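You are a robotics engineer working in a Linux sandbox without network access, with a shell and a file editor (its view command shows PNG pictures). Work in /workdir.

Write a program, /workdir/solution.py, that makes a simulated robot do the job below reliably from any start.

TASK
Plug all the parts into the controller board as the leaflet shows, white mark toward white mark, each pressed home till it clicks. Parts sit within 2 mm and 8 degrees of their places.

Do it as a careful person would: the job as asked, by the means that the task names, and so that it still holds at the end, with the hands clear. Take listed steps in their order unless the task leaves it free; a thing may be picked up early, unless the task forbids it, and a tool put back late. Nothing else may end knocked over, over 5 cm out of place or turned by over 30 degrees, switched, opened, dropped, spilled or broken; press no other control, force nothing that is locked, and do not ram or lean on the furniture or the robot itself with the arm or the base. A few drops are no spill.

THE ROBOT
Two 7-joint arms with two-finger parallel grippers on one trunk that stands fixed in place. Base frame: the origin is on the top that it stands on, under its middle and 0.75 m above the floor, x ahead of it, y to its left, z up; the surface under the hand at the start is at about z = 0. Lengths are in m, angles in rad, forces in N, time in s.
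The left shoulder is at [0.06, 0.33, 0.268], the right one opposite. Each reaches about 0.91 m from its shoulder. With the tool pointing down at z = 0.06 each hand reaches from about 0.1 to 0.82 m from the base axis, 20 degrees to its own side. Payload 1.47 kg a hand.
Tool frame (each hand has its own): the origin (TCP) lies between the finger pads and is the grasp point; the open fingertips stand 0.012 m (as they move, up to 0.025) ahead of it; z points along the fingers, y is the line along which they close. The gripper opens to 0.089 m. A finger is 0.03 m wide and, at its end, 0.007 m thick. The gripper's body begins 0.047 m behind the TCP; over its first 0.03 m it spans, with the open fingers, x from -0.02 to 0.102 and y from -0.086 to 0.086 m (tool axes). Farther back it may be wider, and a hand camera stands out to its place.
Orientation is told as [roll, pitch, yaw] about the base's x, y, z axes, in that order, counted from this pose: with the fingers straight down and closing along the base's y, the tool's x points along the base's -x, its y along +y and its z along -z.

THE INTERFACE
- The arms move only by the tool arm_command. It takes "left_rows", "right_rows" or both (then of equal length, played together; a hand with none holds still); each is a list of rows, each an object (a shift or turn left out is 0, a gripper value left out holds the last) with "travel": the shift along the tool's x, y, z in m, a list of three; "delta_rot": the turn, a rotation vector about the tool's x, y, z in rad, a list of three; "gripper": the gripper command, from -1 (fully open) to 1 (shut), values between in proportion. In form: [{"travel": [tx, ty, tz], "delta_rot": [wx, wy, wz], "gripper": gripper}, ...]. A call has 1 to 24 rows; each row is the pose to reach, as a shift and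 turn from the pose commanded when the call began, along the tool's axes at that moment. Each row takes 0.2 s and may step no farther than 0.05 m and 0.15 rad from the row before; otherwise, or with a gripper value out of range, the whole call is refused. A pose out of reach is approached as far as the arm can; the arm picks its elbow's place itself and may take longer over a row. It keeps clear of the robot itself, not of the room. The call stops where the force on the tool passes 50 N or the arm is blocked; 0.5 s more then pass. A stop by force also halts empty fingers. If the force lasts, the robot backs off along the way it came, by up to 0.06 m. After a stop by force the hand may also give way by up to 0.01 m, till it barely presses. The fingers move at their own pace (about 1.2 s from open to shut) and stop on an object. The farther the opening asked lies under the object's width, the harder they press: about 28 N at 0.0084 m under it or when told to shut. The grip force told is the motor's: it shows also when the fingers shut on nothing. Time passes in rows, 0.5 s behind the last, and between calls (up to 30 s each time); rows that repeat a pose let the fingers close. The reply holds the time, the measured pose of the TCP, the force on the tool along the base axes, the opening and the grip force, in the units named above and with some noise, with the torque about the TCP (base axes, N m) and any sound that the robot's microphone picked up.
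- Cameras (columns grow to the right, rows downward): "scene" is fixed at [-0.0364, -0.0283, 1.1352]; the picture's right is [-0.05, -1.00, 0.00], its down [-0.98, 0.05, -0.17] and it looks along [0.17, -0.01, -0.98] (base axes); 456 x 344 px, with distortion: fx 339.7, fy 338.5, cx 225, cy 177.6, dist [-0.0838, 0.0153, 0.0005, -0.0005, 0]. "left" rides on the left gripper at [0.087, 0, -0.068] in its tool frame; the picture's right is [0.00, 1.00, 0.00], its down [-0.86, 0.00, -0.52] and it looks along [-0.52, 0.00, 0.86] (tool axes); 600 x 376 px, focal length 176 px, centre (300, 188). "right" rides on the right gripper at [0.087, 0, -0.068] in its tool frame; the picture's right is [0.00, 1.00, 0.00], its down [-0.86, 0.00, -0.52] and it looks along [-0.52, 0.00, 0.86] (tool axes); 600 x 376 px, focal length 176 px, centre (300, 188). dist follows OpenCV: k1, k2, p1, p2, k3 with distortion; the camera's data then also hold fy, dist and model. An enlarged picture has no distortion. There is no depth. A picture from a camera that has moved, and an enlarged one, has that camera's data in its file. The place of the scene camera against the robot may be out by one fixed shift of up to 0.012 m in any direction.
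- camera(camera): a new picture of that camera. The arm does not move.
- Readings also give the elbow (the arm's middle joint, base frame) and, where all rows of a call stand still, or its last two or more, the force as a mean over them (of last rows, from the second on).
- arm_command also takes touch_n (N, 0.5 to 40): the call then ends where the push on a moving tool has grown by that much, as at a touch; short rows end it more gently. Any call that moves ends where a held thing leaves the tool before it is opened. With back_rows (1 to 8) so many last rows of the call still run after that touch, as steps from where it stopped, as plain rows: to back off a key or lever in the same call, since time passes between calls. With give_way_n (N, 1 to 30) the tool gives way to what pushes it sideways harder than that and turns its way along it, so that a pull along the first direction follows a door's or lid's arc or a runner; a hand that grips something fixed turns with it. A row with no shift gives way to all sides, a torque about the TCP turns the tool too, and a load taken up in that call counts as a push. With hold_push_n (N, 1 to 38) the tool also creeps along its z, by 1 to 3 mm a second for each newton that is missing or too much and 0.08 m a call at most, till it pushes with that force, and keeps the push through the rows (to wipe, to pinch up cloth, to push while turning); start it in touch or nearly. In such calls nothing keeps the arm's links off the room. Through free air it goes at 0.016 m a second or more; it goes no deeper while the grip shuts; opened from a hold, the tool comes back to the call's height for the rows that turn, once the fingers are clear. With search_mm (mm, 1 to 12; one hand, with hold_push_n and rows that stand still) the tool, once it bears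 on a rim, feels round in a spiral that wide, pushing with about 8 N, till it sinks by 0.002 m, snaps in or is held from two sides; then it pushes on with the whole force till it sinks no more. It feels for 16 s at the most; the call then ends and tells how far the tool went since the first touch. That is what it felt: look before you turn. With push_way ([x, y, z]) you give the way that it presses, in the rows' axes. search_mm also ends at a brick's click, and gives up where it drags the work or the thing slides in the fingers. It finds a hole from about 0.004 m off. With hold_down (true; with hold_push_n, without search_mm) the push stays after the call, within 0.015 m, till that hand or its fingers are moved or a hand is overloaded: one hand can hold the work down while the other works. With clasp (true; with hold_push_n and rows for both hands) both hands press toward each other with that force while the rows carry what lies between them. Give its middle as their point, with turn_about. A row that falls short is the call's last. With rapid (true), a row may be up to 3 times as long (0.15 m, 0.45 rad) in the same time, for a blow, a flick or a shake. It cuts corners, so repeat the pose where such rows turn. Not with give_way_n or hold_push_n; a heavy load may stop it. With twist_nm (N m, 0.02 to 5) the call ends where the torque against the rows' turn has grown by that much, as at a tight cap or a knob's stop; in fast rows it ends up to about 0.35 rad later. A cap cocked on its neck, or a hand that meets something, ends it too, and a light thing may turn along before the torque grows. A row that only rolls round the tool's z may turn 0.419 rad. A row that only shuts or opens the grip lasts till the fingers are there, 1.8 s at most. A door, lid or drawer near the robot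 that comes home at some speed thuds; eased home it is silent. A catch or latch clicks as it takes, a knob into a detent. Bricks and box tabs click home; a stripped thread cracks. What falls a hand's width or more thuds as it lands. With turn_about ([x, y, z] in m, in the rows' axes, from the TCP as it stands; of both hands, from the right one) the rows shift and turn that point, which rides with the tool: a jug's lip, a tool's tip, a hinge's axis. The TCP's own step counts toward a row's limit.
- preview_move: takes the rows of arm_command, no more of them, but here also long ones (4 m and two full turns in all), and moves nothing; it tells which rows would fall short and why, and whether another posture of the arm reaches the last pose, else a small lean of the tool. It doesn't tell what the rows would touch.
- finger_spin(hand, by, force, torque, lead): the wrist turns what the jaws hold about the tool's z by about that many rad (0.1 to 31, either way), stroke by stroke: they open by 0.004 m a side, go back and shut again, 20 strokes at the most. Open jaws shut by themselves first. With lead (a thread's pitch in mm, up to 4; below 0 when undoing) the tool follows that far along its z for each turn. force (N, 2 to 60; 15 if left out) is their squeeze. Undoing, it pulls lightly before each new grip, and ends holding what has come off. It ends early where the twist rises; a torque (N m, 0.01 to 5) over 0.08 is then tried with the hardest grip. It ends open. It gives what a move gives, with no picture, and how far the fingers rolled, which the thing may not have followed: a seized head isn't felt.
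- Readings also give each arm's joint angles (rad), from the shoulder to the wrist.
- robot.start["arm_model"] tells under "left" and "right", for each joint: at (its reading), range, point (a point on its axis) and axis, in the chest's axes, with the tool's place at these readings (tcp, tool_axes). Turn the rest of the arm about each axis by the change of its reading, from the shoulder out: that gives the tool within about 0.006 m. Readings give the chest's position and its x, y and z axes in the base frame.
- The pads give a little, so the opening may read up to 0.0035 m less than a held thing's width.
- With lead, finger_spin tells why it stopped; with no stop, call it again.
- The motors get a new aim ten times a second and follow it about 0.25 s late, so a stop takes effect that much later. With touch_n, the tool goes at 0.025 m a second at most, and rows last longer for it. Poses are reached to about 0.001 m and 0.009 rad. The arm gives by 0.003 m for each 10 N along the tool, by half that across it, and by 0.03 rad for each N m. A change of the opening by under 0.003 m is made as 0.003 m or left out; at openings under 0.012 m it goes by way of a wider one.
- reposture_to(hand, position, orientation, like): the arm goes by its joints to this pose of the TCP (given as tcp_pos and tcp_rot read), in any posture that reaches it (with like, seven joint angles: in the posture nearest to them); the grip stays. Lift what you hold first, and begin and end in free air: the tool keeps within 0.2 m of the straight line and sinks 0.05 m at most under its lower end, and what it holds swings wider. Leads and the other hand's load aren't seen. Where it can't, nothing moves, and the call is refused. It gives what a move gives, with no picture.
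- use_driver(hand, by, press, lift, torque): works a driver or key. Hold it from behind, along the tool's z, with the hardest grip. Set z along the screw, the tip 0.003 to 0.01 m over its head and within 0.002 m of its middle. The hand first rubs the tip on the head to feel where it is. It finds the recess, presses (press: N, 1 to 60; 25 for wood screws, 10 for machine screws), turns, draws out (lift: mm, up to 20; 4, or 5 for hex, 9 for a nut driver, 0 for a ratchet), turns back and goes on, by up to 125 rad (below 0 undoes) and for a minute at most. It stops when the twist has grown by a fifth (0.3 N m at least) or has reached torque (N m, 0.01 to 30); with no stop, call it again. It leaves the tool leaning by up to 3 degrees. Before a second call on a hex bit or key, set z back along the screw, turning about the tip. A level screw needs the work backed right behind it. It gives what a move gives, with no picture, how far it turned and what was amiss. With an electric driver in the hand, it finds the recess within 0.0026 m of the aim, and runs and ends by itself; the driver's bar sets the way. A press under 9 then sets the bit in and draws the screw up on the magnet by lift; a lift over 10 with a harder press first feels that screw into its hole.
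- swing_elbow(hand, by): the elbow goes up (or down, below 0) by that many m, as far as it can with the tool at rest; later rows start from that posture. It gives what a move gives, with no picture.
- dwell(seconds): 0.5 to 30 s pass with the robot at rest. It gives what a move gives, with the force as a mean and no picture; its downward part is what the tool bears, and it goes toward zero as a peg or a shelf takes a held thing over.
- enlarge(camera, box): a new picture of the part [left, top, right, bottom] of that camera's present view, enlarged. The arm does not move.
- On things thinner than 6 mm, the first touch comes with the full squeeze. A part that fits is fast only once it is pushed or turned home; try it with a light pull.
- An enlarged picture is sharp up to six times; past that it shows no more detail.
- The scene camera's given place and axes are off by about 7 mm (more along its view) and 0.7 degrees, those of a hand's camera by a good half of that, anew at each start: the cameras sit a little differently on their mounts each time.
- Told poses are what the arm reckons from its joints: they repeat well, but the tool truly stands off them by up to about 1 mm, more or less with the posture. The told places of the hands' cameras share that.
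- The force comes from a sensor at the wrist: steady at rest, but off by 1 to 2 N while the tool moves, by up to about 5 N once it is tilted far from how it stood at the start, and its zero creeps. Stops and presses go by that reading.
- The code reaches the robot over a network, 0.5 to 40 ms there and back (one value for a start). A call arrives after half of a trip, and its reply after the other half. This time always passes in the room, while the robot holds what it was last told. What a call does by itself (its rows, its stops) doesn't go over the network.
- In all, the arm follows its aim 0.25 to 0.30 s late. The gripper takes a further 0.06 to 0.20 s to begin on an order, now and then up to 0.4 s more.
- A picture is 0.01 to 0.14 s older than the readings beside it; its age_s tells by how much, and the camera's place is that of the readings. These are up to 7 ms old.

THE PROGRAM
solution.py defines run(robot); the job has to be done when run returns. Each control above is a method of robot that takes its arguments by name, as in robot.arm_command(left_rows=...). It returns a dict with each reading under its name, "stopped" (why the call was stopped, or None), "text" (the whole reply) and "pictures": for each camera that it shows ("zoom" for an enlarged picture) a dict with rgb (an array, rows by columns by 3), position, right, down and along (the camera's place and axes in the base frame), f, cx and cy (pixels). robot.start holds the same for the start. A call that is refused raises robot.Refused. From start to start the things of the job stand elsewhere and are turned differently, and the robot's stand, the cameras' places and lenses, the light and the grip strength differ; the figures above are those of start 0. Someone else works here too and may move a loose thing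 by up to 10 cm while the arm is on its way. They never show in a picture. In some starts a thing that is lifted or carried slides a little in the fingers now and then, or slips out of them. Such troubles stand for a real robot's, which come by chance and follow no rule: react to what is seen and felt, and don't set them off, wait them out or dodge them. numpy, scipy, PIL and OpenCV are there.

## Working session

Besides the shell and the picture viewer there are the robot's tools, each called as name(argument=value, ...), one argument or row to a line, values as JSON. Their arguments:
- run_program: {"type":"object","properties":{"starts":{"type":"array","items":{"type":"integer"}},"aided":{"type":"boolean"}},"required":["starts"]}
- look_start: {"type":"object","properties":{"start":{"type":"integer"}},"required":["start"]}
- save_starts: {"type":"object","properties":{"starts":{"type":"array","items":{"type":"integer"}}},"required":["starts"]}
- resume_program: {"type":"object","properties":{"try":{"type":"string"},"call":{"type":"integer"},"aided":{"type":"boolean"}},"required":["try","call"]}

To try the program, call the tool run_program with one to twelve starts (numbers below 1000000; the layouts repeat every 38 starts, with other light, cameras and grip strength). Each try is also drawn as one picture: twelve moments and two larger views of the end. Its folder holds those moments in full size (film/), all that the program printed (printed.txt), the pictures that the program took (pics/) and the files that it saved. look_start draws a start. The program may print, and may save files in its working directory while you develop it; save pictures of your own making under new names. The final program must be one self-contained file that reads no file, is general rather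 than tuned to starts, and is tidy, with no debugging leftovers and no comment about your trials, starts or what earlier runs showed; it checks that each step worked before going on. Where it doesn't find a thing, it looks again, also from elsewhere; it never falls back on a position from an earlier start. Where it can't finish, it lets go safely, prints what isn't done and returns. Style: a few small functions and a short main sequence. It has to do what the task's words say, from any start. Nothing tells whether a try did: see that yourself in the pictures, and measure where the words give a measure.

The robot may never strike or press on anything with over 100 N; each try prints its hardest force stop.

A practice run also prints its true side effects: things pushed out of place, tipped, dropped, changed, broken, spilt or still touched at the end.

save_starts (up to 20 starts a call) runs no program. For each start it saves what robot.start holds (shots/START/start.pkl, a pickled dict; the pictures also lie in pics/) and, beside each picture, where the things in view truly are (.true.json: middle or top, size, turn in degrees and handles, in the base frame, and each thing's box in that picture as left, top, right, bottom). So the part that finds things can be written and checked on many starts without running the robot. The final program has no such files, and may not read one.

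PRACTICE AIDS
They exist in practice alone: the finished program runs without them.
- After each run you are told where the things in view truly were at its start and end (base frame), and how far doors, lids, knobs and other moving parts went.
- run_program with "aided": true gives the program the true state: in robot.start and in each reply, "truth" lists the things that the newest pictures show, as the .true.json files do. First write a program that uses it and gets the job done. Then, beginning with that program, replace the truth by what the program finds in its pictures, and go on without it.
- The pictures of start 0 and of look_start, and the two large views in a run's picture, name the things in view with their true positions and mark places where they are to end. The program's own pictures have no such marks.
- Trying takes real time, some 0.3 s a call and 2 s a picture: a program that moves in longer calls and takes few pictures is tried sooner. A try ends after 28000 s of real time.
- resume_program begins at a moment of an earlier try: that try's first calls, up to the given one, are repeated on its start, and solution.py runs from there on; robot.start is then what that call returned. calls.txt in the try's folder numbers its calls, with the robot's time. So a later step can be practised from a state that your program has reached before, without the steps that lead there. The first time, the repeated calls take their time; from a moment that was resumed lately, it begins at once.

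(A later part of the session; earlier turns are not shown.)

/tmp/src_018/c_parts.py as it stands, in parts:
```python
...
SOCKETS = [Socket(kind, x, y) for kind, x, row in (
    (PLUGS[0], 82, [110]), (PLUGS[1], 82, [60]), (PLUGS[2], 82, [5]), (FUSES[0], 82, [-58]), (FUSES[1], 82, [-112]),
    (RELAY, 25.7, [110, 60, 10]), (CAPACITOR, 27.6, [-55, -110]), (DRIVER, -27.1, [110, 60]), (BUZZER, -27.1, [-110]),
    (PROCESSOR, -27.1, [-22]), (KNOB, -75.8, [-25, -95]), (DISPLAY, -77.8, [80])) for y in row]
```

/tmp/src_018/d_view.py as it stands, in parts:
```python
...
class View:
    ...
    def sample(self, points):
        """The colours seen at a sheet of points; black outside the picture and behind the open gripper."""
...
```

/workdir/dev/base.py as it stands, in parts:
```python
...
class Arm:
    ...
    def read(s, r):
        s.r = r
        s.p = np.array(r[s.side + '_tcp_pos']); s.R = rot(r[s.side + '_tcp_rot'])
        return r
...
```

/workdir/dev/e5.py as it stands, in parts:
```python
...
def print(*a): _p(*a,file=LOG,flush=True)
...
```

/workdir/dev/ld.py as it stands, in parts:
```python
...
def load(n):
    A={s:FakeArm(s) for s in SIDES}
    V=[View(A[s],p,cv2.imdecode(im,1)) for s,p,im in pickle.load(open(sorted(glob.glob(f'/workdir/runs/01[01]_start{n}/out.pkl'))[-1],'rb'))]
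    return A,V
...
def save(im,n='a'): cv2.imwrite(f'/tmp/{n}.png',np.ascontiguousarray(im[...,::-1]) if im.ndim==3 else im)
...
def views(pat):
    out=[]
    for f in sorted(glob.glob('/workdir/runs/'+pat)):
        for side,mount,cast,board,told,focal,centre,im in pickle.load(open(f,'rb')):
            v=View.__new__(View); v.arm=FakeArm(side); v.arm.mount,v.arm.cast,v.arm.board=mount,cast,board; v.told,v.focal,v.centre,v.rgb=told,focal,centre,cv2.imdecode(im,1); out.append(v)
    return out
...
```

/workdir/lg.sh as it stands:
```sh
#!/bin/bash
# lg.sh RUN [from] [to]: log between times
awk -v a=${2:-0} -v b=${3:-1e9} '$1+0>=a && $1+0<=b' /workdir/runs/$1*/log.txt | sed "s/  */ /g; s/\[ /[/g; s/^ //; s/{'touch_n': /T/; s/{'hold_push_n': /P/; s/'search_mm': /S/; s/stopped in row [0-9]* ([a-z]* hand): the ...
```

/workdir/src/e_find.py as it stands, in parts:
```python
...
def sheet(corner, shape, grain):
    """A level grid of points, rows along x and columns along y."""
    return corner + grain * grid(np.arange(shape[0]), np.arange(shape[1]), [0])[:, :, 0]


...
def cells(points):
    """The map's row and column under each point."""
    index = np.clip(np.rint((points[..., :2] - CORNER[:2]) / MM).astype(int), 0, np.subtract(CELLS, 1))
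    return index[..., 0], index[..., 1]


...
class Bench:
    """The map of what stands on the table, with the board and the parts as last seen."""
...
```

View /tmp/a.png

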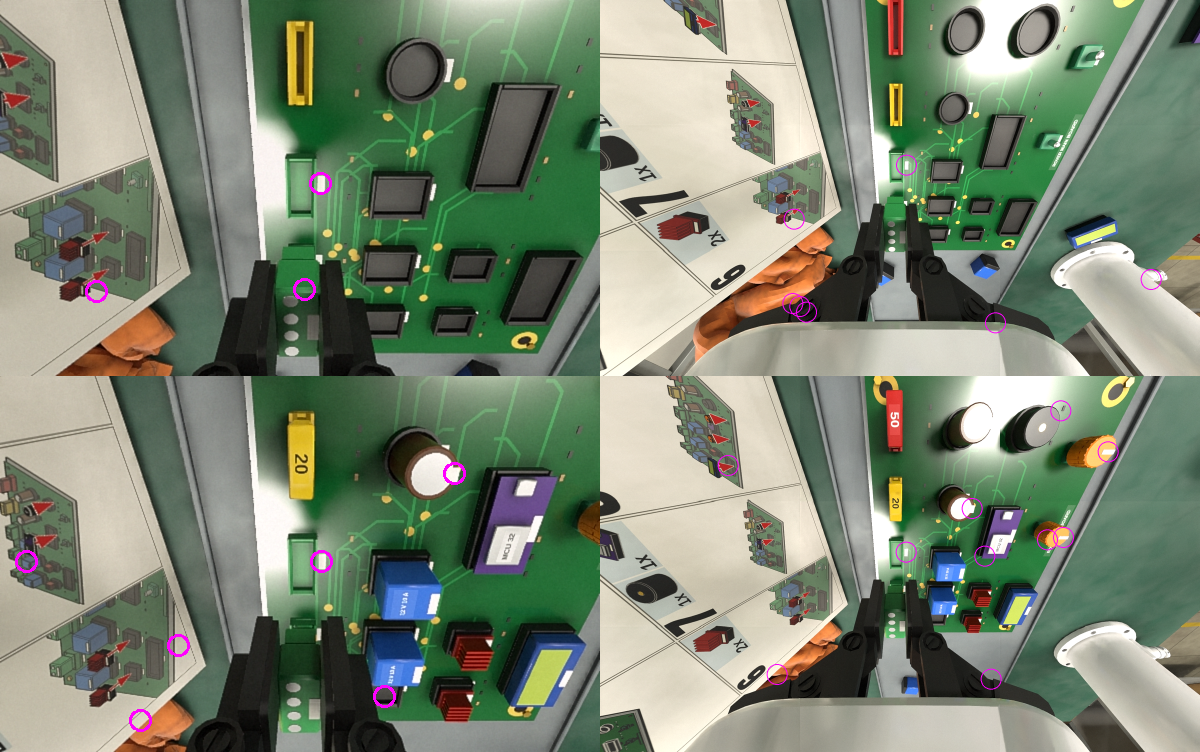

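```bash
cd /workdir && g() { grep "yellow fuse\|SEEK\|!! adv\|REFUSED" runs/018_start$1/log.txt | awk -v a=$2 -v b=$3 '$1+0>=a && $1+0<=b' | sed "s/  */ /g; s/\[ /[/g; s/^ //; s/TRUE.*err/err/" | cut -c1-170; }; g 5 0 1100; echo; W=150 ./lg.sh 018_start7 590 680; g 7 680 1100; python dev/ins.py 018_start5 | sed -n 2,60p | cut -c1-110
```

```text
67.8 SEEK 39s 17 board [330.7 220.1 17. ]
67.8 yellow fuse [495.4 130.2 4.3] tilt 87 dir 150 up x m 239
216.6 REFUSED reposture_to it found no way there; nothing moved [0.3 0.3 -0.5 2.4 0.9 0.6 -0.3] [509.4 377.8 49.7]
279.6 !! advance Trouble the 3-way plug did not go in
307.6 SEEK 33s 16 board [404.2 183.3 17. ]
307.6 yellow fuse [337.5 339.8 16.6] tilt 95 dir -95 up x m 16
432.0 !! advance Lost something is in the way
461.4 SEEK 29s 15 board [400.9 180.9 17. ]
461.4 yellow fuse [699.7 -315.3 4.3] tilt 87 dir -2 up x m 56
508.8 !! advance Lost the 4-way plug was not gripped
537.0 SEEK 32s 14 board [400.4 181. 17. ]
625.4 !! advance Lost no yellow fuse is in sight and in reach
655.0 SEEK 31s 13 board [400.4 180.8 17. ]
655.0 !! advance Lost no yellow fuse is in sight and in reach
715.6 SEEK 27s 14 board [400.7 181. 17. ]
715.6 yellow fuse [700.3 -315.2 4.3] tilt 87 dir -0 up x m 56
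715.6 PLAN 10.3s yellow fuse right c 11.0 w 31.0 ([699.1 -315.2 27.5] tilt -0 yaw 90) -> spot ([540. -240. 28.2] tilt 0 yaw -30)
753.0 INSPECT v18 0.4s True yellow fuse [706.1 -290.1 14.1] tilt 87 dir -64 up y m 7 q [1.7] err [229.1 -225.1 -1.9] yaw 108.0 tilt 90
759.7 INSPECT v19 0.6s False yellow fuse [706.6 -294.3 14.1] tilt 87 dir -49 up y m 10 q [-0. 1.2] err [229.6 -229.3 -1.9] yaw 108.0 tilt 90
759.7 !! advance Lost the yellow fuse is not where it was
789.0 SEEK 29s 14 board [400.6 180.9 17. ]
789.0 yellow fuse [547.9 120.1 6.6] tilt 90 dir 170 up x m 47
789.0 PLAN 0.5s yellow fuse None
789.0 !! advance Lost no yellow fuse is in sight and in reach
847.7 SEEK 37s 14 board [400.8 181.2 17. ]
847.7 yellow fuse [461.1 108.2 31.8] tilt 7 dir -12 up z m 35
847.7 PLAN 3.6s yellow fuse right c 6.9 w 10.0 ([457.9 107.9 56.6] tilt -2 yaw -102) -> spot ([540. -220. 40.5] tilt -0 yaw -132)
882.1 INSPECT v20 0.4s True yellow fuse [467.9 115.3 32.5] tilt 0 dir -14 up z m 112 q [1.5] err [-13.1 -52.7 -0.5] yaw -103.0 tilt 0
888.0 INSPECT v21 0.7s True yellow fuse [477.1 103.7 25.8] tilt 87 dir 169 up x m 13 q [1.2 0.7] err [-3.9 -64.3 -7.2] yaw -103.0 tilt 0
895.9 INSPECT v22 1.0s True yellow fuse [464.3 105.5 36.6] tilt 178 dir 136 up z m 10 q [1.2 0.3 0.4] err [-16.7 -62.5 3.6] yaw -103.0 tilt 0
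895.9 PLAN 10.5s yellow fuse left c 11.6 w 8.0 ([460.8 83.8 55.2] tilt -61 yaw -101) -> spot ([418.8 526.4 41.3] tilt 30 yaw 169)
919.7 INSPECT v23 1.6s True yellow fuse [467.4 104.5 33.7] tilt 179 dir -27 up z m 28 q [1.4 0.9 0.9 1. ] err [-13.6 -63.5 0.7] yaw -103.0 tilt 0
919.7 PLAN 12.2s yellow fuse left c 10.2 w 8.0 ([461.9 83.6 55.3] tilt -60 yaw -104) -> spot ([310.9 -25. 41.5] tilt 30 yaw 166)
919.7 TAKE yellow fuse
943.2 !! take Lost the yellow fuse was not gripped
943.2 !! advance Lost the yellow fuse was not gripped
975.3 SEEK 28s 14 board [400.7 181. 17. ]
975.3 yellow fuse [549.7 119.4 4.9] tilt 87 dir 171 up x m 80
975.3 PLAN 0.5s yellow fuse None
975.3 !! advance Lost no yellow fuse is in sight and in reach
1025.2 SEEK 31s 14 board [400.7 180.8 17. ]
1025.2 yellow fuse [547.9 119.8 6.1] tilt 89 dir 170 up x m 51
1025.2 PLAN 0.6s yellow fuse None
1025.2 !! advance Lost no yellow fuse is in sight and in reach
1025.2 FILLED yellow fuse False
1084.6 SEEK 32s 13 board [400.6 181.3 17. ]

595.3 #439 r [463.4 -331.2 123.7] F [0.2 -0.2 -0.1] w 20.4 
599.1 #440 r [462.4 -330.7 43.3] F [0. -0.2 0.1] w 20.4 T7} 
600.5 #441 r [462.4 -330.7 43.3] F [0.1 0. 0.2] w 10.0 
601.6 #442 r [463.1 -331. 123.6] F [0.2 0.3 0.2] w 10.0 
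603.5 #443 rep r [390. -474.7 125.3] F [-0.1 -0.2 -0.2] w 10.0 [-0.4 -0.2 0. 2.6 0. 0.8 1.2] 
607.4 #445 r [390.6 -473.4 43.5] F [0. -0.3 0.9] w 10.0 T5} 
608.5 #446 r [390.6 -473.4 43.4] F [-0.1 -0.2 0.1] w 20.1 
610.9 #447 r [390. -472.7 123.5] F [0. 0. -0.1] w 88.7 
610.9 PLAN 0.9s yellow fuse right c -0.1 w 10.0 ([390. -474. 39.] tilt -0 yaw 90) -> SEAT ([410.1 -235.4 55. ] tilt -0 yaw 89)
613.2 #448 rep r [389.8 -474. 119.3] F [0. -0.1 0.3] w 88.7 [-0.4 -0.2 0. 2.6 0. 0.7 1.2] 
614.2 INSPECT v19 0.3s True yellow fuse [412. -479.5 9.3] tilt 87 dir -0 up x m 415 q [1.9] TRUE yellow plug- err [-0. -0.5 -0.7] yaw 90.0 tilt 88
614.2 PLAN 9.1s yellow fuse right c 11.9 w 31.0 ([410.8 -479.5 32.5] tilt -0 yaw 90) -> spot ([330. 40. 33.2] tilt -0 yaw -90)
625.2 #451 rep r [410.8 -479.7 112.6] F [-0.3 -0.1 0. ] w 88.7 [-0.4 -0.1 -0. 2.6 0. 0.7 1.1] 
626.2 INSPECT v20 0.6s True yellow fuse [412.1 -479.3 9.3] tilt 87 dir -0 up x m 355 q [2.3 1.8] TRUE yellow plug- err [0.1 -0.3 -0.7] yaw 90.0 tilt 8
626.2 PLAN 9.8s yellow fuse right c 10.4 w 31.0 ([410.9 -479.3 32.5] tilt -0 yaw 90) -> spot ([330. 40. 33.2] tilt -0 yaw -90)
626.2 TAKE yellow fuse
638.2 #455 r [410.8 -478.7 112.5] F [0. -0.3 -0.1] w 40.8 
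642.0 #456 r [411.1 -479.6 32. ] F [0.1 -0.1 -0.3] w 40.8 T7} 
643.4 #457 r [411.1 -479.6 32. ] F [0. -0.1 -0.1] w 30.8 
644.6 #458 r [410.4 -479.3 113.1] F [0. -0.4 -0.4] w 30.8 
647.8 #459 rep r [329.6 40. 112.4] F [0.2 -0.1 0.1] w 30.8 [0.7 0.1 0.2 2.3 -0. 0.8 -0.6] 
651.7 #461 r [330.3 39.9 32.9] F [-0.2 -0.9 1.1] w 30.8 T5} 
652.9 #462 r [330.4 40. 32.6] F [0.2 -0.2 0. ] w 40.8 
655.1 #463 r [330.7 39.9 112. ] F [0. 0. 0.] w 88.7 
655.1 PLAN 12.2s yellow fuse right c 8.8 w 31.0 ([330. 40. 31.8] tilt -0 yaw -90) -> spot ([360. 140. 31.8] tilt 0 yaw -30)
668.7 #464 rep r [330.7 39.9 112. ] F [0.1 -0.1 -0.1] w 88.7 [0.7 0.1 0.2 2.2 -0. 0.8 -0.6] 
669.7 INSPECT v21 0.4s True yellow fuse [329.9 40.4 9.3] tilt 87 dir 179 up x m 334 q [2.7] TRUE yellow plug- err [-0.1 0.4 -0.7] yaw -90.0 tilt 88
669.7 PLAN 9.7s yellow fuse left c 8.5 w 27.5 ([321. 40.6 32.6] tilt -57 yaw 179) -> SEAT ([387.3 -241.1 46.6] tilt 30 yaw -1)
692.5 INSPECT v22 0.6s True yellow fuse [329.8 41. 9.3] tilt 87 dir 180 up x m 374 q [2.9 2.6] err [-0.2 1. -0.7] yaw -90.0 tilt 88
692.5 PLAN 0.7s yellow fuse left c 6.5 w 27.5 ([321. 41. 32.6] tilt -57 yaw 180) -> SEAT ([387.3 -241.1 46.6] tilt 30 yaw -1)
692.5 TAKE yellow fuse
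744.4 !! advance Trouble the yellow fuse did not go in
744.4 PLAN 0.7s yellow fuse left c 6.6 w 27.5 ([321. 41. 32.6] tilt -57 yaw 180) -> SEAT ([388.3 -239.9 46.6] tilt 30 yaw -1)
747.9 INSPECT v24 0.3s True yellow fuse [330.6 41.5 9.3] tilt 87 dir 179 up x m 448 q [2.9] err [-0.4 1.5 -0.7] yaw -90.0 tilt 88
747.9 PLAN 0.7s yellow fuse left c 6.6 w 27.5 ([321.7 41.6 32.6] tilt -57 yaw 179) -> SEAT ([388.3 -239.9 46.6] tilt 30 yaw -1)
747.9 TAKE yellow fuse
764.7 !! advance Lost a part has slipped out of the fingers
791.8 SEEK 29s 13 board [327.8 -179. 17. ]
791.8 !! advance Lost no yellow fuse is in sight and in reach
851.9 SEEK 29s 11 board [328.1 -179. 17. ]
851.9 !! advance Lost no yellow fuse is in sight and in reach
908.9 SEEK 29s 14 board [328.1 -178.9 17. ]
908.9 yellow fuse [689.6 -712.3 15.5] tilt 0 dir 0 up z m 106
908.9 PLAN 0.4s yellow fuse right c 5.3 w 29.5 ([681.1 -712.3 37.5] tilt -20 yaw -180) -> SEAT ([418.5 -237.1 58.5] tilt -20 yaw -0)
944.6 INSPECT v25 0.4s True yellow fuse [711.6 -706.2 15.5] tilt 0 dir -1 up z m 37 q [1.2] err [214.6 -166.2 4.5] yaw -45.0 tilt 90
944.6 PLAN 0.4s yellow fuse right c 5.2 w 29.5 ([703.1 -706. 37.5] tilt -20 yaw 179) -> SEAT ([418.5 -237.1 58.5] tilt -20 yaw -0)
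948.0 INSPECT v26 0.6s True yellow fuse [717.7 -702. 15.5] tilt 0 dir 179 up z m 134 q [1. 1.3] err [220.7 -162. 4.5] yaw -45.0 tilt 90
948.0 PLAN 0.4s yellow fuse right c 3.7 w 29.5 ([709.2 -701.8 35. ] tilt -20 yaw 179) -> SEAT ([418.5 -237.1 56. ] tilt -20 yaw -0)
948.0 TAKE yellow fuse
960.1 !! take Lost the yellow fuse was not gripped
960.1 !! advance Lost the yellow fuse was not gripped
991.9 SEEK 32s 13 board [328.2 -178.8 17. ]
991.9 !! advance Lost no yellow fuse is in sight and in reach
1052.9 SEEK 32s 11 board [328.2 -179.2 17. ]
1052.9 !! advance Lost no yellow fuse is in sight and in reach
  180 2-way p l e-0.5 y -89 T 3.3 S(-0.7,0.1,-0.3)k! Tc
  254 3-way p l e 4.4 y-102 T10.4 S(-1.2,-2.6,5.7)k P5.4 F(-12,2) c-0.7 c-0.8 Fs
  362 3-way p l e-0.1 y-101 T 3.4 S(-3.9,-3.8,0.9)k P-0.7 F(-12,3)! Tc
  611 4-way p r e-0.2 y-103 T 3.5 S(-0.2,0.1,-0.4)k! Tc
 1133 red fus r e 2.6 y  78 T 8.4 S(-1.1,1.0,-8.4)k! Tc
 1284 relay   l e-0.6 y-102 T 3.6 S(-0.9,0.7,1.3)k P1.2 F(-12,1) c-0.8* c-0.8* Ts | t1.3 p0.0!
 1385 relay   l e-0.1 y-102 T 4.1 S(-0.8,1.8,1.8)k P1.7 F(-11,3) c-0.6* c-0.7* Ts | t1.5 p1.2
 1543 relay   l e-0.7 y-102 T 3.6 S(-0.7,0.3,1.2)k P1.1 F(-11,3) c-0.6* c-0.7* Ts | t1.4 p1.2
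 1695 relay   l e 0.5 y-102 T 4.0 S(-1.4,0.0,1.4)k P1.3 F(-12,2) c-1.2* c-1.4* Ts | t1.3 p1.4
 1853 relay   l e-0.2 y-103 T 3.3 S(-3.8,-0.3,2.4) P2.1 F(-9,2) c-4.0* c-4.2 Fs
 1908 relay   l e-0.2 y-103 T 3.8 S(-1.5,-0.7,1.3)k P1.2 F(-12,3) c-1.3* c-1.6* Ts | t1.6 p1.1
 2062 relay   l e-0.1 y-102 T 4.3 S(-0.9,-0.4,1.3)k P1.2 F(-12,2) c-0.7* c-1.0* Ts | t1.4 p0.1!
 2152 relay   l e-0.7 y  78 T 1.9 P1.7 F(-13,3) c0.4* c-0.7 Fs
 2191 relay   l e 0.1 y  78 T 4.2 S(-0.7,0.4,1.3)k P1.2 F(-11,4) c-0.5* c-0.6* Ts | t1.6 p1.2
 2345 relay   l e-0.1 y-101 T 5.5 S(-0.7,2.0,1.1)k P1.0 F(-11,3) c-0.5* c-0.7* Ts | t1.5 p1.0
 2504 relay   l e-0.2 y-102 T 1.9 P1.8 F(-12,4) c-0.1* c-0.9 Fs
 2543 relay   l e-0.1 y-102 T 4.1 S(-1.4,-0.2,1.4)k P1.3 F(-12,3) c-1.2* c-1.4* Ts | t1.1 p1.1
 2688 relay   l e-0.2 y-102 T 3.9 S(-1.0,-0.1,2.2)k P2.1 F(-12,4) c-0.8* c-1.0* Ts | t1.5 p1.3
 2834 relay   l e-0.7 y-101 T 4.1 S(-1.3,0.0,2.7)k P2.4 F(-10,4) c-1.0* c-1.0* Ts | t1.4 p1.0
 3101 capacit l e-0.5 y-102 T 1.4 P1.3 F(-11,6) c-0.2* c-1.2 Fs
 3142 capacit l e-0.0 y -99 T 3.6 S(-1.0,-0.2,1.8)k P1.6 F(-10,6) c-0.6* c-1.2 Fs
 3193 capacit l e 0.4 y-101 T 4.3 S(-1.1,0.7,1.6)k P1.5 F(-11,5) c-0.9* c-1.3* Ts | t0.9 p0.6
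 3349 capacit r e 0.3 y-101 T 3.9 S(-4.6,-5.2,2.1) P1.8 F(-2,-13) c-4.6* c-4.9 Fs
 3407 capacit r e-0.2 y-102 T 2.9 S(-3.4,1.0,1.8) P1.5 F(-3,-14) c-3.1* c-3.4* Ts | t0.9 p1.3
 3578 capacit r e-0.5 y-104 None
 3663 capacit r e-0.7 y-104 None
 3802 capacit l e 0.2 y-103 T 3.2 S(-4.6,-0.6,0.8)k P0.7 F(-8,6) c-4.1* c-4.1* Ts | t0.9 p0.4
 3918 capacit l e 0.2 y-103 None
 4016 capacit l e-0.7 y-103 None
 4156 capacit l e-0.5 y-103 T 4.1 S(-3.6,0.6,1.8)k P1.7 F(-10,8) c-3.6* c-4.1* Ts | t1.0 p0.7
 4265 capacit r e 0.5 y-104 None
 4351 capacit r e-0.4 y-103 None
 4485 capacit r e 0.1 y-104 T 3.6 S(1.7,-3.1,1.6) P1.4 F(-5,-10) c1.8* c1.5* Ts | t1.0 p0.8
 4664 motor d l e-0.5 y-102 T 0.8 P-0.6 F(-10,5)! Tc
 4725 motor d l e-0.4 y-103 T 3.4 S(0.0,0.8,-0.5)k! Tc
 4769 buzzer  l e-0.2 y  32 T 5.0 S(-2.3,0.6,2.0)k P2.0 F(-9,9) c-2.1* c-2.7* Ts | t0.8 p-0.4!
 4833 process r e-1.1 y-103 T 3.6 S(-1.9,-1.7,0.6) P-0.5 F(-5,-7) c-2.5 c-2.5 Fs
 4894 process r e-0.6 y-102 T 1.8 P1.6 F(-10,-11) c-0.2* c-0.5* Ts | t2.7 p1.3!
 4983 knob    r e-0.1 y-104 T 6.9 S(-0.1,-1.9,-0.6)k! Tc
 5031 knob    l e85.3 y  32 T 8.8 S(-1.3,1.0,-1.6)k! Tc
 5074 display r e-0.4 y-103 T 2.3 S(-2.3,-9.2,4.7)k P2.9 F(-7,-10) c-2.3 c-2.3 Fs
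 5130 display r e 0.2 y-103 T 3.6 S(-1.9,-1.5,0.9)k P-1.0 F(-9,-16)! Tc
 5575 relay   l e-0.4 y-101 T 4.4 S(-1.4,0.0,1.7)k P1.6 F(-11,5) c-1.3* c-1.5* Ts | t1.3 p1.2
 5709 relay   l e-0.2 y-102 T 3.8 S(-0.9,0.3,2.3)k P2.1 F(-11,5) c-0.5* c-1.3* Ts | t1.5 p1.0
 5881 relay   l e-0.4 y-101 T 4.0 S(-1.3,0.1,1.6)k P1.5 F(-12,5) c-1.2* c-1.3* Ts | t1.5 p1.2
 6013 relay   l e-0.0 y-101 T 3.5 S(-0.9,0.2,1.8)k P1.6 F(-10,4) c-0.7* c-0.9* Ts | t1.5 p1.2
 6140 capacit r e 0.2 y-102 T 3.4 S(-2.0,0.3,1.0)k P0.8 F(-8,-10) c-1.6* c-2.0* Ts | t1.0 p1.1
 6282 capacit r e-0.3 y-102 T 0.9 P0.8 F(-10,-13) c0.5* c-0.7 Fs
 6323 capacit r e-0.4 y-102 T 2.0 S(0.3,-0.6,2.0) P1.8 F(-6,-7) c0.3* c-0.1 Fs
 6382 capacit r e 0.4 y-101 T 4.2 S(-1.6,0.8,1.1)k P0.7 F(-9,-13) c-1.7 c-1.7 Fs
 6433 capacit r e 0.4 y-101 T 1.7 P1.5 F(-10,-12) c0.2* c-1.0 Fs
 6474 capacit r e 0.6 y-101 T 1.9 P1.8 F(-11,-12) c-0.5 c-0.5 Fs
 6517 capacit r e-0.4 y-103 T 3.7 S(-0.2,0.5,1.5)k P1.4 F(-10,-13) c0.4 c0.4 Fs
 6571 capacit r e-0.7 y-101 T 3.5 S(-1.5,0.3,1.6)k P1.3 F(-10,-13) c-0.8 c-0.8 Fs
 6628 capacit r e-0.3 y-102 T 3.1 S(-2.1,-0.3,1.0) P0.7 F(2,-8) c-2.1* c-2.2* Ts | t0.8 p0.8
 6842 capacit r e-0.4 y-103 T 3.5 S(-0.6,-0.9,1.6) P1.5 F(-8,-4) c-0.7* c-1.0 Fs
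 6902 capacit r e 0.5 y-102 T 3.7 S(-0.1,-0.1,1.5)k P1.4 F(-10,-12) c0.4 c0.3 Fs
 6957 capacit r e-0.3 y-103 None
 7034 capacit r e-0.3 y-103 None
```

```bash
cd /workdir && cat > /tmp/t.py <<'EOF'
exec(open('/workdir/dev/ld.py').read())
rows=[]
for run,f,c in (('018_start5','survey975',(.45,.15)),('018_start7','survey791',(.45,-.1))):
    V=views(f'{run}/{f}.pkl')
    ground,level,B,P,S=pickle.load(open(f'runs/{run}/{f.replace("survey","bench")}.pkl','rb')); b=Bench(ground,level,B,[SOCKETS[i] for i in S])
    pts=sheet(np.array([c[0]-.25,c[1]-.25,.008]),(450,500),.001)
    ims=[v.sample(pts)[::-1,::-1] for v in (V[0],V[2])]
    h=np.uint8(np.clip(b.fixed[cells(pts)]*5000,0,255)); lv=np.uint8(level[cells(pts)])*120
    rows.append(np.hstack(ims+[np.dstack([h,h,np.maximum(h,lv)])[::-1,::-1]]))
save(np.vstack(rows))
EOF
timeout 100 python /tmp/t.py
```

```text
(no output)
```

View /tmp/a.png

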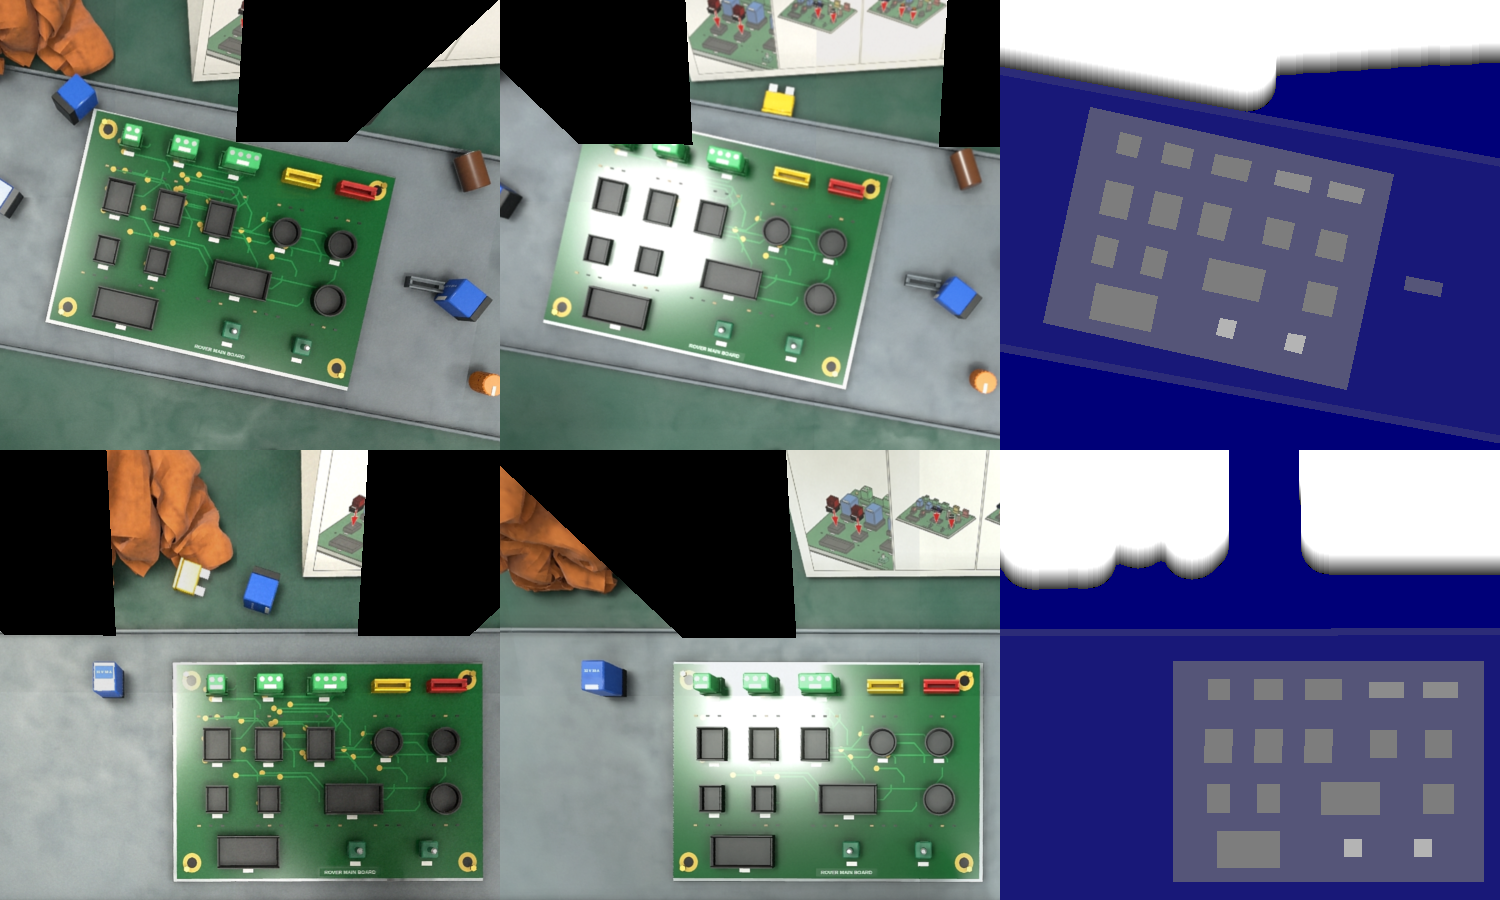

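```bash
cd /workdir && W=130 ./lg.sh 018_start5 205 250 | head -20; for s in 0 3 7 14; do echo "== $s"; grep -B3 "!! \(advance\|take\).*slipped" runs/018_start$s/log.txt | grep -v "!!" | sed "s/  */ /g; s/\[ /[/g; s/^ //; s/stops so far.*//; s/; the commanded pose is now the measured one//g" | cut -c1-170; done; grep -h " rep [lr] " runs/018_start*/log.txt | python -c "
import sys,re
z=[float(re.search(r'\[(.*?)\]',l)[1].split()[2]) for l in sys.stdin]; print(len(z),sum(a<80 for a in z))"
```

```text
205.1 #158 rep l [271.2 526.2 114.8] F [-0.1 0.1 0.5] w 88.9 [1.3 0.5 -1. 2.8 2.2 -0.6 -0.4] 
206.1 INSPECT v5 0.4s True 3-way plug [271.2 546.2 12.5] tilt 90 dir -90 up x m 316 q [2.5] TRUE three-way te err [0.2 -0.8 -0.5] 
206.1 PLAN 2.6s 3-way plug left c 8.8 w 23.6 ([271.4 526.4 34.3] tilt -52 yaw -90) -> spot ([308.8 531. 36.6] tilt 38 yaw -150)
206.1 TAKE 3-way plug
210.5 #162 l [271.1 526.6 114.7] F [0.1 0. -0.1] w 33.1 
214.3 #163 l [271.2 525.8 33.2] F [0.2 0.3 0.6] w 33.1 T7} 
215.4 #164 l [270.6 526.5 33.4] F [0.2 0.3 0.2] w 23.8 
216.6 #165 l [271.2 525.3 114.7] F [0. 0. -0.3] w 23.8 
216.6 REFUSED  [0.3 0.3 -0.5 2.4 0.9 0.6 -0.3] [509.4 377.8 49.7]
218.6 #167 rep l [452.9 402.7 45. ] F [-7.9 2. 2.4] w 24.1 [1. 0.3 -0.8 2.6 1.8 -0.1 -0.4] 
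220.1 #168 rep l [550.3 231. 92.3] F [-0.1 0.1 0. ] w 24.1 [0.8 0.2 -0.6 2.4 1.3 0.4 -0.4] 
222.9 #169 rep l [401.7 398. 375.2] F [0.2 0.2 0. ] w 24.1 [-0.2 -0.2 -0. 1.8 -0. 1.8 -0.3] 
224.2 #170 rep l [308.4 530.8 116.2] F [0. 0.2 -0.2] w 24.1 [-0.4 0.2 -0.2 2.1 -0. 1.4 -0.1] 
227.9 #172 l [308.1 530.4 35.8] F [-0.1 -0.1 -0.1] w 24.1 T5} 
229.1 #173 l [308.1 530.4 35.8] F [-0.2 0. 0.2] w 33.5 
231.2 #174 l [308. 529.9 116.2] F [0.1 -0.2 0.3] w 88.9 
231.2 PLAN 0.5s 3-way plug left c 1.8 w 15.0 ([287. 525.2 36.7] tilt -0 yaw 120) -> SEAT ([412.6 285. 52.7] tilt -0 yaw 90)
234.8 #175 rep l [287.2 525. 116.9] F [-0.1 -0.2 0. ] w 88.9 [-0.7 -0.4 -0. 2.8 -0. 0.8 -1.7] 
235.9 INSPECT v6 0.5s True 3-way plug [295.4 518.8 16.8] tilt 0 dir 32 up z m 152 q [1.5] TRUE three-way te err [1.4 -3.2 4.8] yaw
235.9 PLAN 0.5s 3-way plug left c 0.1 w 15.0 ([292.2 523.9 36.7] tilt -0 yaw 122) -> SEAT ([412.6 285. 52.7] tilt -0 yaw 90)
== 0
105.9 PUTBACK
106.7 #115 arm l [409.3 392.5 364. ] F [-0.4 0. 0.2] w 0.0 
108.9 #116 arm l [409.3 392.5 363.9] F [-0.2 0.2 0.2] w 88.7 
--
397.6 PUTBACK
398.4 #281 arm l [407.6 27.7 132.2] F [-0.2 0.2 0. ] w 0.0 
400.5 #282 arm l [407.6 27.7 132. ] F [-0.1 0.2 -0.1] w 88.7 
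== 3
1405.6 PUTBACK
1406.3 #1036 arm r [394.4 -285.1 130.1] F [0.1 -0.8 -1.6] w 0.0 
1408.5 #1037 arm r [394.3 -285. 129.7] F [0.1 -0.9 -1.7] w 88.8 
--
4418.4 PUTBACK
4419.1 #3113 arm l [392. 286.6 129.8] F [0. 0.9 0.6] w 0.0 
4421.3 #3114 arm l [391.9 286.7 129.5] F [0.2 1. 0.5] w 88.8 
== 7
309.2 PUTBACK
310.2 #248 arm l [376.7 107.3 130. ] F [-0.4 0.7 -1.1] w 0.0 
312.4 #249 arm l [376.9 107.1 130.1] F [-0.4 0.3 -1.1] w 88.4 
--
761.7 PUTBACK
762.5 #510 arm l [397.4 -68.7 277. ] F [-0.6 -0.8 1.6] w 0.0 
764.7 #511 arm l [397.4 -68.8 277.7] F [-0.5 -0.8 1.6] w 88.7 
== 14
407.6 PUTBACK
408.4 #266 arm r [526.7 -384.9 129.9] F [0. 0.1 0.1] w 0.0 
410.5 #267 arm r [527. -385.3 130. ] F [0.4 0.3 0.4] w 88.8 
--
1614.5 PUTBACK
1615.2 #958 arm r [434.2 -161.8 129.6] F [0.3 1.1 0.8] w 0.0 
1617.4 #959 arm r [434.3 -162.8 129.9] F [0.5 1.4 1. ] w 88.8 
--
2478.2 PUTBACK
2478.9 #1548 arm r [343.6 45.8 129.3] F [0.5 0.3 0.7] w 0.0 
2481.1 #1549 arm r [343.4 45.6 130.4] F [0.9 0.3 0.7] w 88.8 
--
3557.3 PUTBACK
3558.5 #2249 arm l [447.6 365.6 125.8] F [1.4 0. -0.7] w 0.0 
3560.6 #2250 arm l [447.8 365.6 130.1] F [1. 0.4 -0.8] w 88.8 
3249 54
```

```bash
cd /workdir && for s in 0 3 7 14; do echo "== $s"; grep -B9 "!! \(advance\|take\).*slipped" runs/018_start$s/log.txt | grep -B4 PUTBACK | grep -v PUTBACK | sed "s/  */ /g; s/\[ /[/g; s/^ //; s/stops so far[^|]*//; s/; the commanded pose is now the measured one//g; s/the force on the tool changed by as much as was asked[^|]*/TOUCH/g" | cut -c1-150; done; W=130 ./lg.sh 018_start14 4540 4680 | grep -v " rep [lr] \[[0-9. -]* 3[58][0-9]\.*[0-9]*\]" | head -5; grep "buzzer" runs/018_start14/log.txt | awk '$1>4800' | sed "s/  */ /g; s/\[ /[/g; s/^ //" | cut -c1-150 | head -20; python dev/ins.py 018_start14 | grep -i "buzz"
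```

```text
== 0
100.8 #111 arm l [487.2 407.9 35.6] F [0. 0.1 0.1] w 34.0 {'touch_n': 7} 
102.2 #112 arm l [487.1 407.9 35.6] F [-0.1 -0.2 0.8] w 23.6 
103.4 #113 arm l [486.4 407.7 115.2] F [-0.1 0.1 -0.2] w 23.6 
105.9 #114 rep l [409.2 392.5 364.6] F [0.1 0.4 0.8] w 0.0 [-0.1 -0.2 -0. 1.8 0. 1.7 -0.9] stopped (left hand): the held thing left the tool heard: th
--
392.9 #277 arm l [300.3 -269.3 36.6] F [0.3 0. 0. ] w 40.9 {'touch_n': 7} 
394.0 #278 arm l [299.4 -269.1 36. ] F [-0.3 0.4 -0.2] w 31.7 
395.2 #279 arm l [299.5 -268.7 116.4] F [0. 0.7 -0.4] w 31.7 
397.6 #280 rep l [407.6 28.1 132.2] F [0. 0.3 0. ] w 0.0 [0.7 0.1 0. 2.2 0. 0.8 -2.4] stopped (left hand): the held thing left the tool stopped (left 
== 3
1399.6 #1032 arm r [394.7 -283.5 117.6] F [0.3 -0.8 -1.8] w 45.6 
1403.3 #1033 arm r [394.6 -283.6 37.3] F [0.3 -0.7 -1.7] w 37.6 {'touch_n': 7} 
1404.5 #1034 arm r [394.7 -283.5 37.4] F [0.4 -0.8 -1.5] w 29.2 
1405.6 #1035 arm r [394.7 -284.4 118.2] F [0.2 -0.9 -1.7] w 0.0 stopped in row 3 (right hand): the held thing left the tool stopped in row 3 (right ha
--
4413.0 #3109 arm l [399.6 428.4 34.5] F [0.4 1. 0.4] w 32.0 {'touch_n': 7} 
4414.3 #3110 arm l [399.7 428.4 34.5] F [0.2 0.9 0.7] w 21.6 
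4415.5 #3111 arm l [399.6 429.9 114.2] F [0.1 1.4 0.1] w 21.6 
4418.4 #3112 rep l [391.4 285.7 125.3] F [0.2 1.7 0. ] w 0.0 [0.3 -0.3 -0.2 2.7 -0.1 0.8 -1.9]* stopped (left hand): the held thing left the tool hear
== 7
301.7 #243 arm l [343.8 292.8 28.6] F [1.3 0.8 -0.7] w 24.0 
302.9 #244 arm l [345.1 292.8 109.9] F [1.6 0.9 -1.1] w 24.0 
307.4 #245 rep l [377. 107.8 116. ] F [-0.8 0.1 -0.7] w 24.0 [0.6 0.4 0.1 1.8 -0. 1.5 0. ] 
309.2 #247 arm l [377. 107.4 82.8] F [-0.6 0.9 -0.7] w 0.0 {'touch_n': 5} stopped in row 2 (left hand): the held thing left the tool stopped in row 2 
--
755.6 #506 arm l [321.5 41. 32.5] F [-0.4 -0.8 1.4] w 28.7 
756.8 #507 arm l [321.6 41.5 113.3] F [-0.2 -0.5 1.5] w 28.7 
760.3 #508 rep l [400.5 -40. 282.9] F [-0.3 -0.4 1.5] w 28.7 [2. -0.1 -0.8 2.2 -1.1 1.2 0.4] 
761.7 #509 rep l [397. -69.2 277. ] F [-0.7 -0.6 1.4] w 0.0 [2. -0. -0.8 2.1 -1. 1. 0.2]* stopped (left hand): the held thing left the tool heard: thu
== 14
401.5 #262 arm r [528. -385.3 109.7] F [0.4 0.1 0.6] w 41.3 
405.2 #263 arm r [526.6 -385.7 30.3] F [0.1 0.1 0.8] w 41.3 {'touch_n': 7} 
406.6 #264 arm r [526.5 -385.7 30.3] F [-0.1 0. 1. ] w 31.3 
407.6 #265 arm r [527.3 -385.3 109.4] F [0.5 0.2 0.3] w 0.0 stopped in row 3 (right hand): the held thing left the tool stopped in row 3 (right hand):
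--
1610.2 #954 arm r [405.1 -272.8 33.8] F [0.5 0.7 1.4] w 38.3 {'touch_n': 7} 
1611.3 #955 arm r [406.3 -272.6 33.9] F [0.6 0.9 1.4] w 28.1 
1612.7 #956 arm r [404.7 -272.4 113.8] F [0. 0.8 0.3] w 28.1 
1614.5 #957 rep r [431.7 -152.7 127.5] F [-3.1 8. 1.4] w 0.0 [0.3 -0. 0.2 2.4 0. 0.8 -1.7]* stopped (right hand): the held thing left the tool stopped
--
2474.1 #1544 arm r [130.6 100.2 28.4] F [0.7 0.5 0.6] w 38.3 {'touch_n': 7} 
2475.2 #1545 arm r [130.7 100.3 28.5] F [1.1 0.8 0.9] w 28.1 
2476.4 #1546 arm r [130.4 99.9 109.2] F [0.7 0.7 -0.1] w 28.1 
2478.2 #1547 rep r [344.5 45.5 129.3] F [0.7 0.6 0.8] w 0.0 [0.5 0.1 0.4 2.2 -0.1 0.8 -0.7] stopped (right hand): the held thing left the tool stopped
--
3552.8 #2245 arm l [525.4 431.7 28.3] F [1.1 1.1 -0.7] w 16.5 
3554.0 #2246 arm l [524.9 430.6 108.5] F [0.8 0.9 -1.1] w 16.5 
3555.6 #2247 rep l [524.3 431.5 258.8] F [1.2 1.1 -1. ] w 16.5 [-2.1 1.1 1.7 2.4 -0.3 0.7 -1.1] 
3557.3 #2248 rep l [449.5 369.1 42.4] F [-1.9 1.7 12.3] w 0.0 [-1.4 0.6 1.1 2.3 -0. 0.8 -0.7]* stopped (left hand): the force on the tool passed its l
4542.2 #3125 l [302.6 -43. 62.6] F [0.5 0.9 0.5] w 0.0 T5} TOUCH | TOUCH 
4543.9 #3126 l [302.8 -43. 60.8] F [-9.3 16.6 37.9] w 0.0 P38} heard: snap | stops so far: 7, the hardest at 336 N
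4546.5 #3127 l [302.3 -42. 123.9] F [0.4 1.1 -0.2] w 88.8 stops so far: 7, the hardest at 336 N
4546.5 FILLED processor True
4546.5 PLAN 1.4s knob left c 4.6 w 20.7 ([259.3 -288.7 41.7] tilt -0 yaw -5) -> SEAT ([259.1 -36.4 62.7] tilt -0 yaw 62)
4833.3 buzzer [271.8 -130.5 27.3] tilt 86 dir 99 up x m 6
4915.0 PLAN 24.9s buzzer left c 17.9 w 19.0 ([288.1 -129.6 53.4] tilt -3 yaw 9) -> spot ([401.6 219.4 44.3] tilt -0 yaw 39)
4942.8 INSPECT v139 0.2s True buzzer [272.1 -130.7 29.4] tilt 90 dir -89 up x m 19 q [0.9] TRUE plug-in buzz err [1.1 1.3 -0.6] yaw -1.0 tilt 90
4948.6 INSPECT v140 0.4s True buzzer [286.8 -130.7 32.9] tilt 92 dir 12 up x m 6 q [1. 1.2] TRUE plug-in buzz err [15.8 1.3 2.9] yaw -1.0 tilt 90
4952.8 INSPECT v141 0.5s True buzzer [285.8 -135.6 32.3] tilt 90 dir -13 up x m 0 q [0.7 0.8 0.6] TRUE plug-in buzz err [14.8 -3.6 2.3] yaw -1.0 tilt 
4952.8 PLAN 31.0s buzzer left c 16.9 w 19.0 ([286.7 -132.4 60.3] tilt -1 yaw 77) -> spot ([409.3 -242.9 45.5] tilt -0 yaw -103)
4985.2 INSPECT v142 0.7s True buzzer [273.8 -128.8 27. ] tilt 179 dir -95 up z m 10 q [0.7 0.7 0.9 0.6] TRUE plug-in buzz err [2.8 3.2 -3. ] yaw -1.0 
4985.2 PLAN 20.5s buzzer None
4985.2 !! advance Lost no buzzer is in sight and in reach
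5029.3 buzzer [283. -129.8 28.3] tilt 91 dir -77 up x m 6
5029.3 PLAN 37.6s buzzer right c 17.2 w 19.0 ([286.6 -129.2 52.2] tilt 2 yaw -167) -> spot ([412.1 -252.2 41.4] tilt 0 yaw 133)
5064.8 INSPECT v143 0.2s True buzzer [282.5 -132.8 29.4] tilt 90 dir -166 up x m 1 q [0.9] TRUE plug-in buzz err [11.5 -0.8 -0.6] yaw -1.0 tilt 90
5070.5 INSPECT v144 0.4s True buzzer [284.7 -131.2 32.1] tilt 87 dir 13 up x m 3 q [0.9 0.9] TRUE plug-in buzz err [13.7 0.8 2.1] yaw -1.0 tilt 90
5074.7 INSPECT v145 0.6s True buzzer [280.1 -127.3 31.4] tilt 96 dir -2 up x m 8 q [0.6 0.4 0.8] TRUE plug-in buzz err [9.1 4.7 1.4] yaw -1.0 tilt 90
5074.7 PLAN 23.1s buzzer right c 15.4 w 24.7 ([285.8 -127.7 53.3] tilt -6 yaw -2) -> spot ([408.3 -252.8 39.7] tilt -0 yaw -122)
5102.3 INSPECT v146 0.7s True buzzer [291.5 -129.8 29.3] tilt 90 dir -23 up x m 2 q [1.1 0.7 0.9 0.4] TRUE plug-in buzz err [20.5 2.2 -0.7] yaw -1.0 t
5102.3 PLAN 29.1s buzzer left c 15.9 w 19.0 ([291.6 -129.9 51.8] tilt 0 yaw 67) -> spot ([280. -240. 39.8] tilt 0 yaw -113)
5145.1 INSPECT v147 0.8s True buzzer [283.1 -128.3 32.5] tilt 5 dir -168 up z m 6 q [0.6 0.7 0.6 0.5] TRUE plug-in buzz err [12.1 3.7 2.5] yaw -1.0 ti
5145.1 PLAN 8.2s buzzer left c 7.6 w 24.7 ([289.7 -125.4 53.1] tilt -3 yaw 13) -> spot ([145.9 -131.9 30.5] tilt -0 yaw -17)
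5157.5 INSPECT v148 0.9s True buzzer [296.2 -130. 26.3] tilt 98 dir -9 up x m 3 q [1. 0.4 1.1 0.8] TRUE plug-in buzz err [25.2 2. -3.7] yaw -1.0 tilt 
 3910 buzzer  l e 0.4 y 106 T 5.0 S(-3.0,-1.4,2.0)k P2.0 F(-7,14) c-2.7 c-2.7 Fs
```

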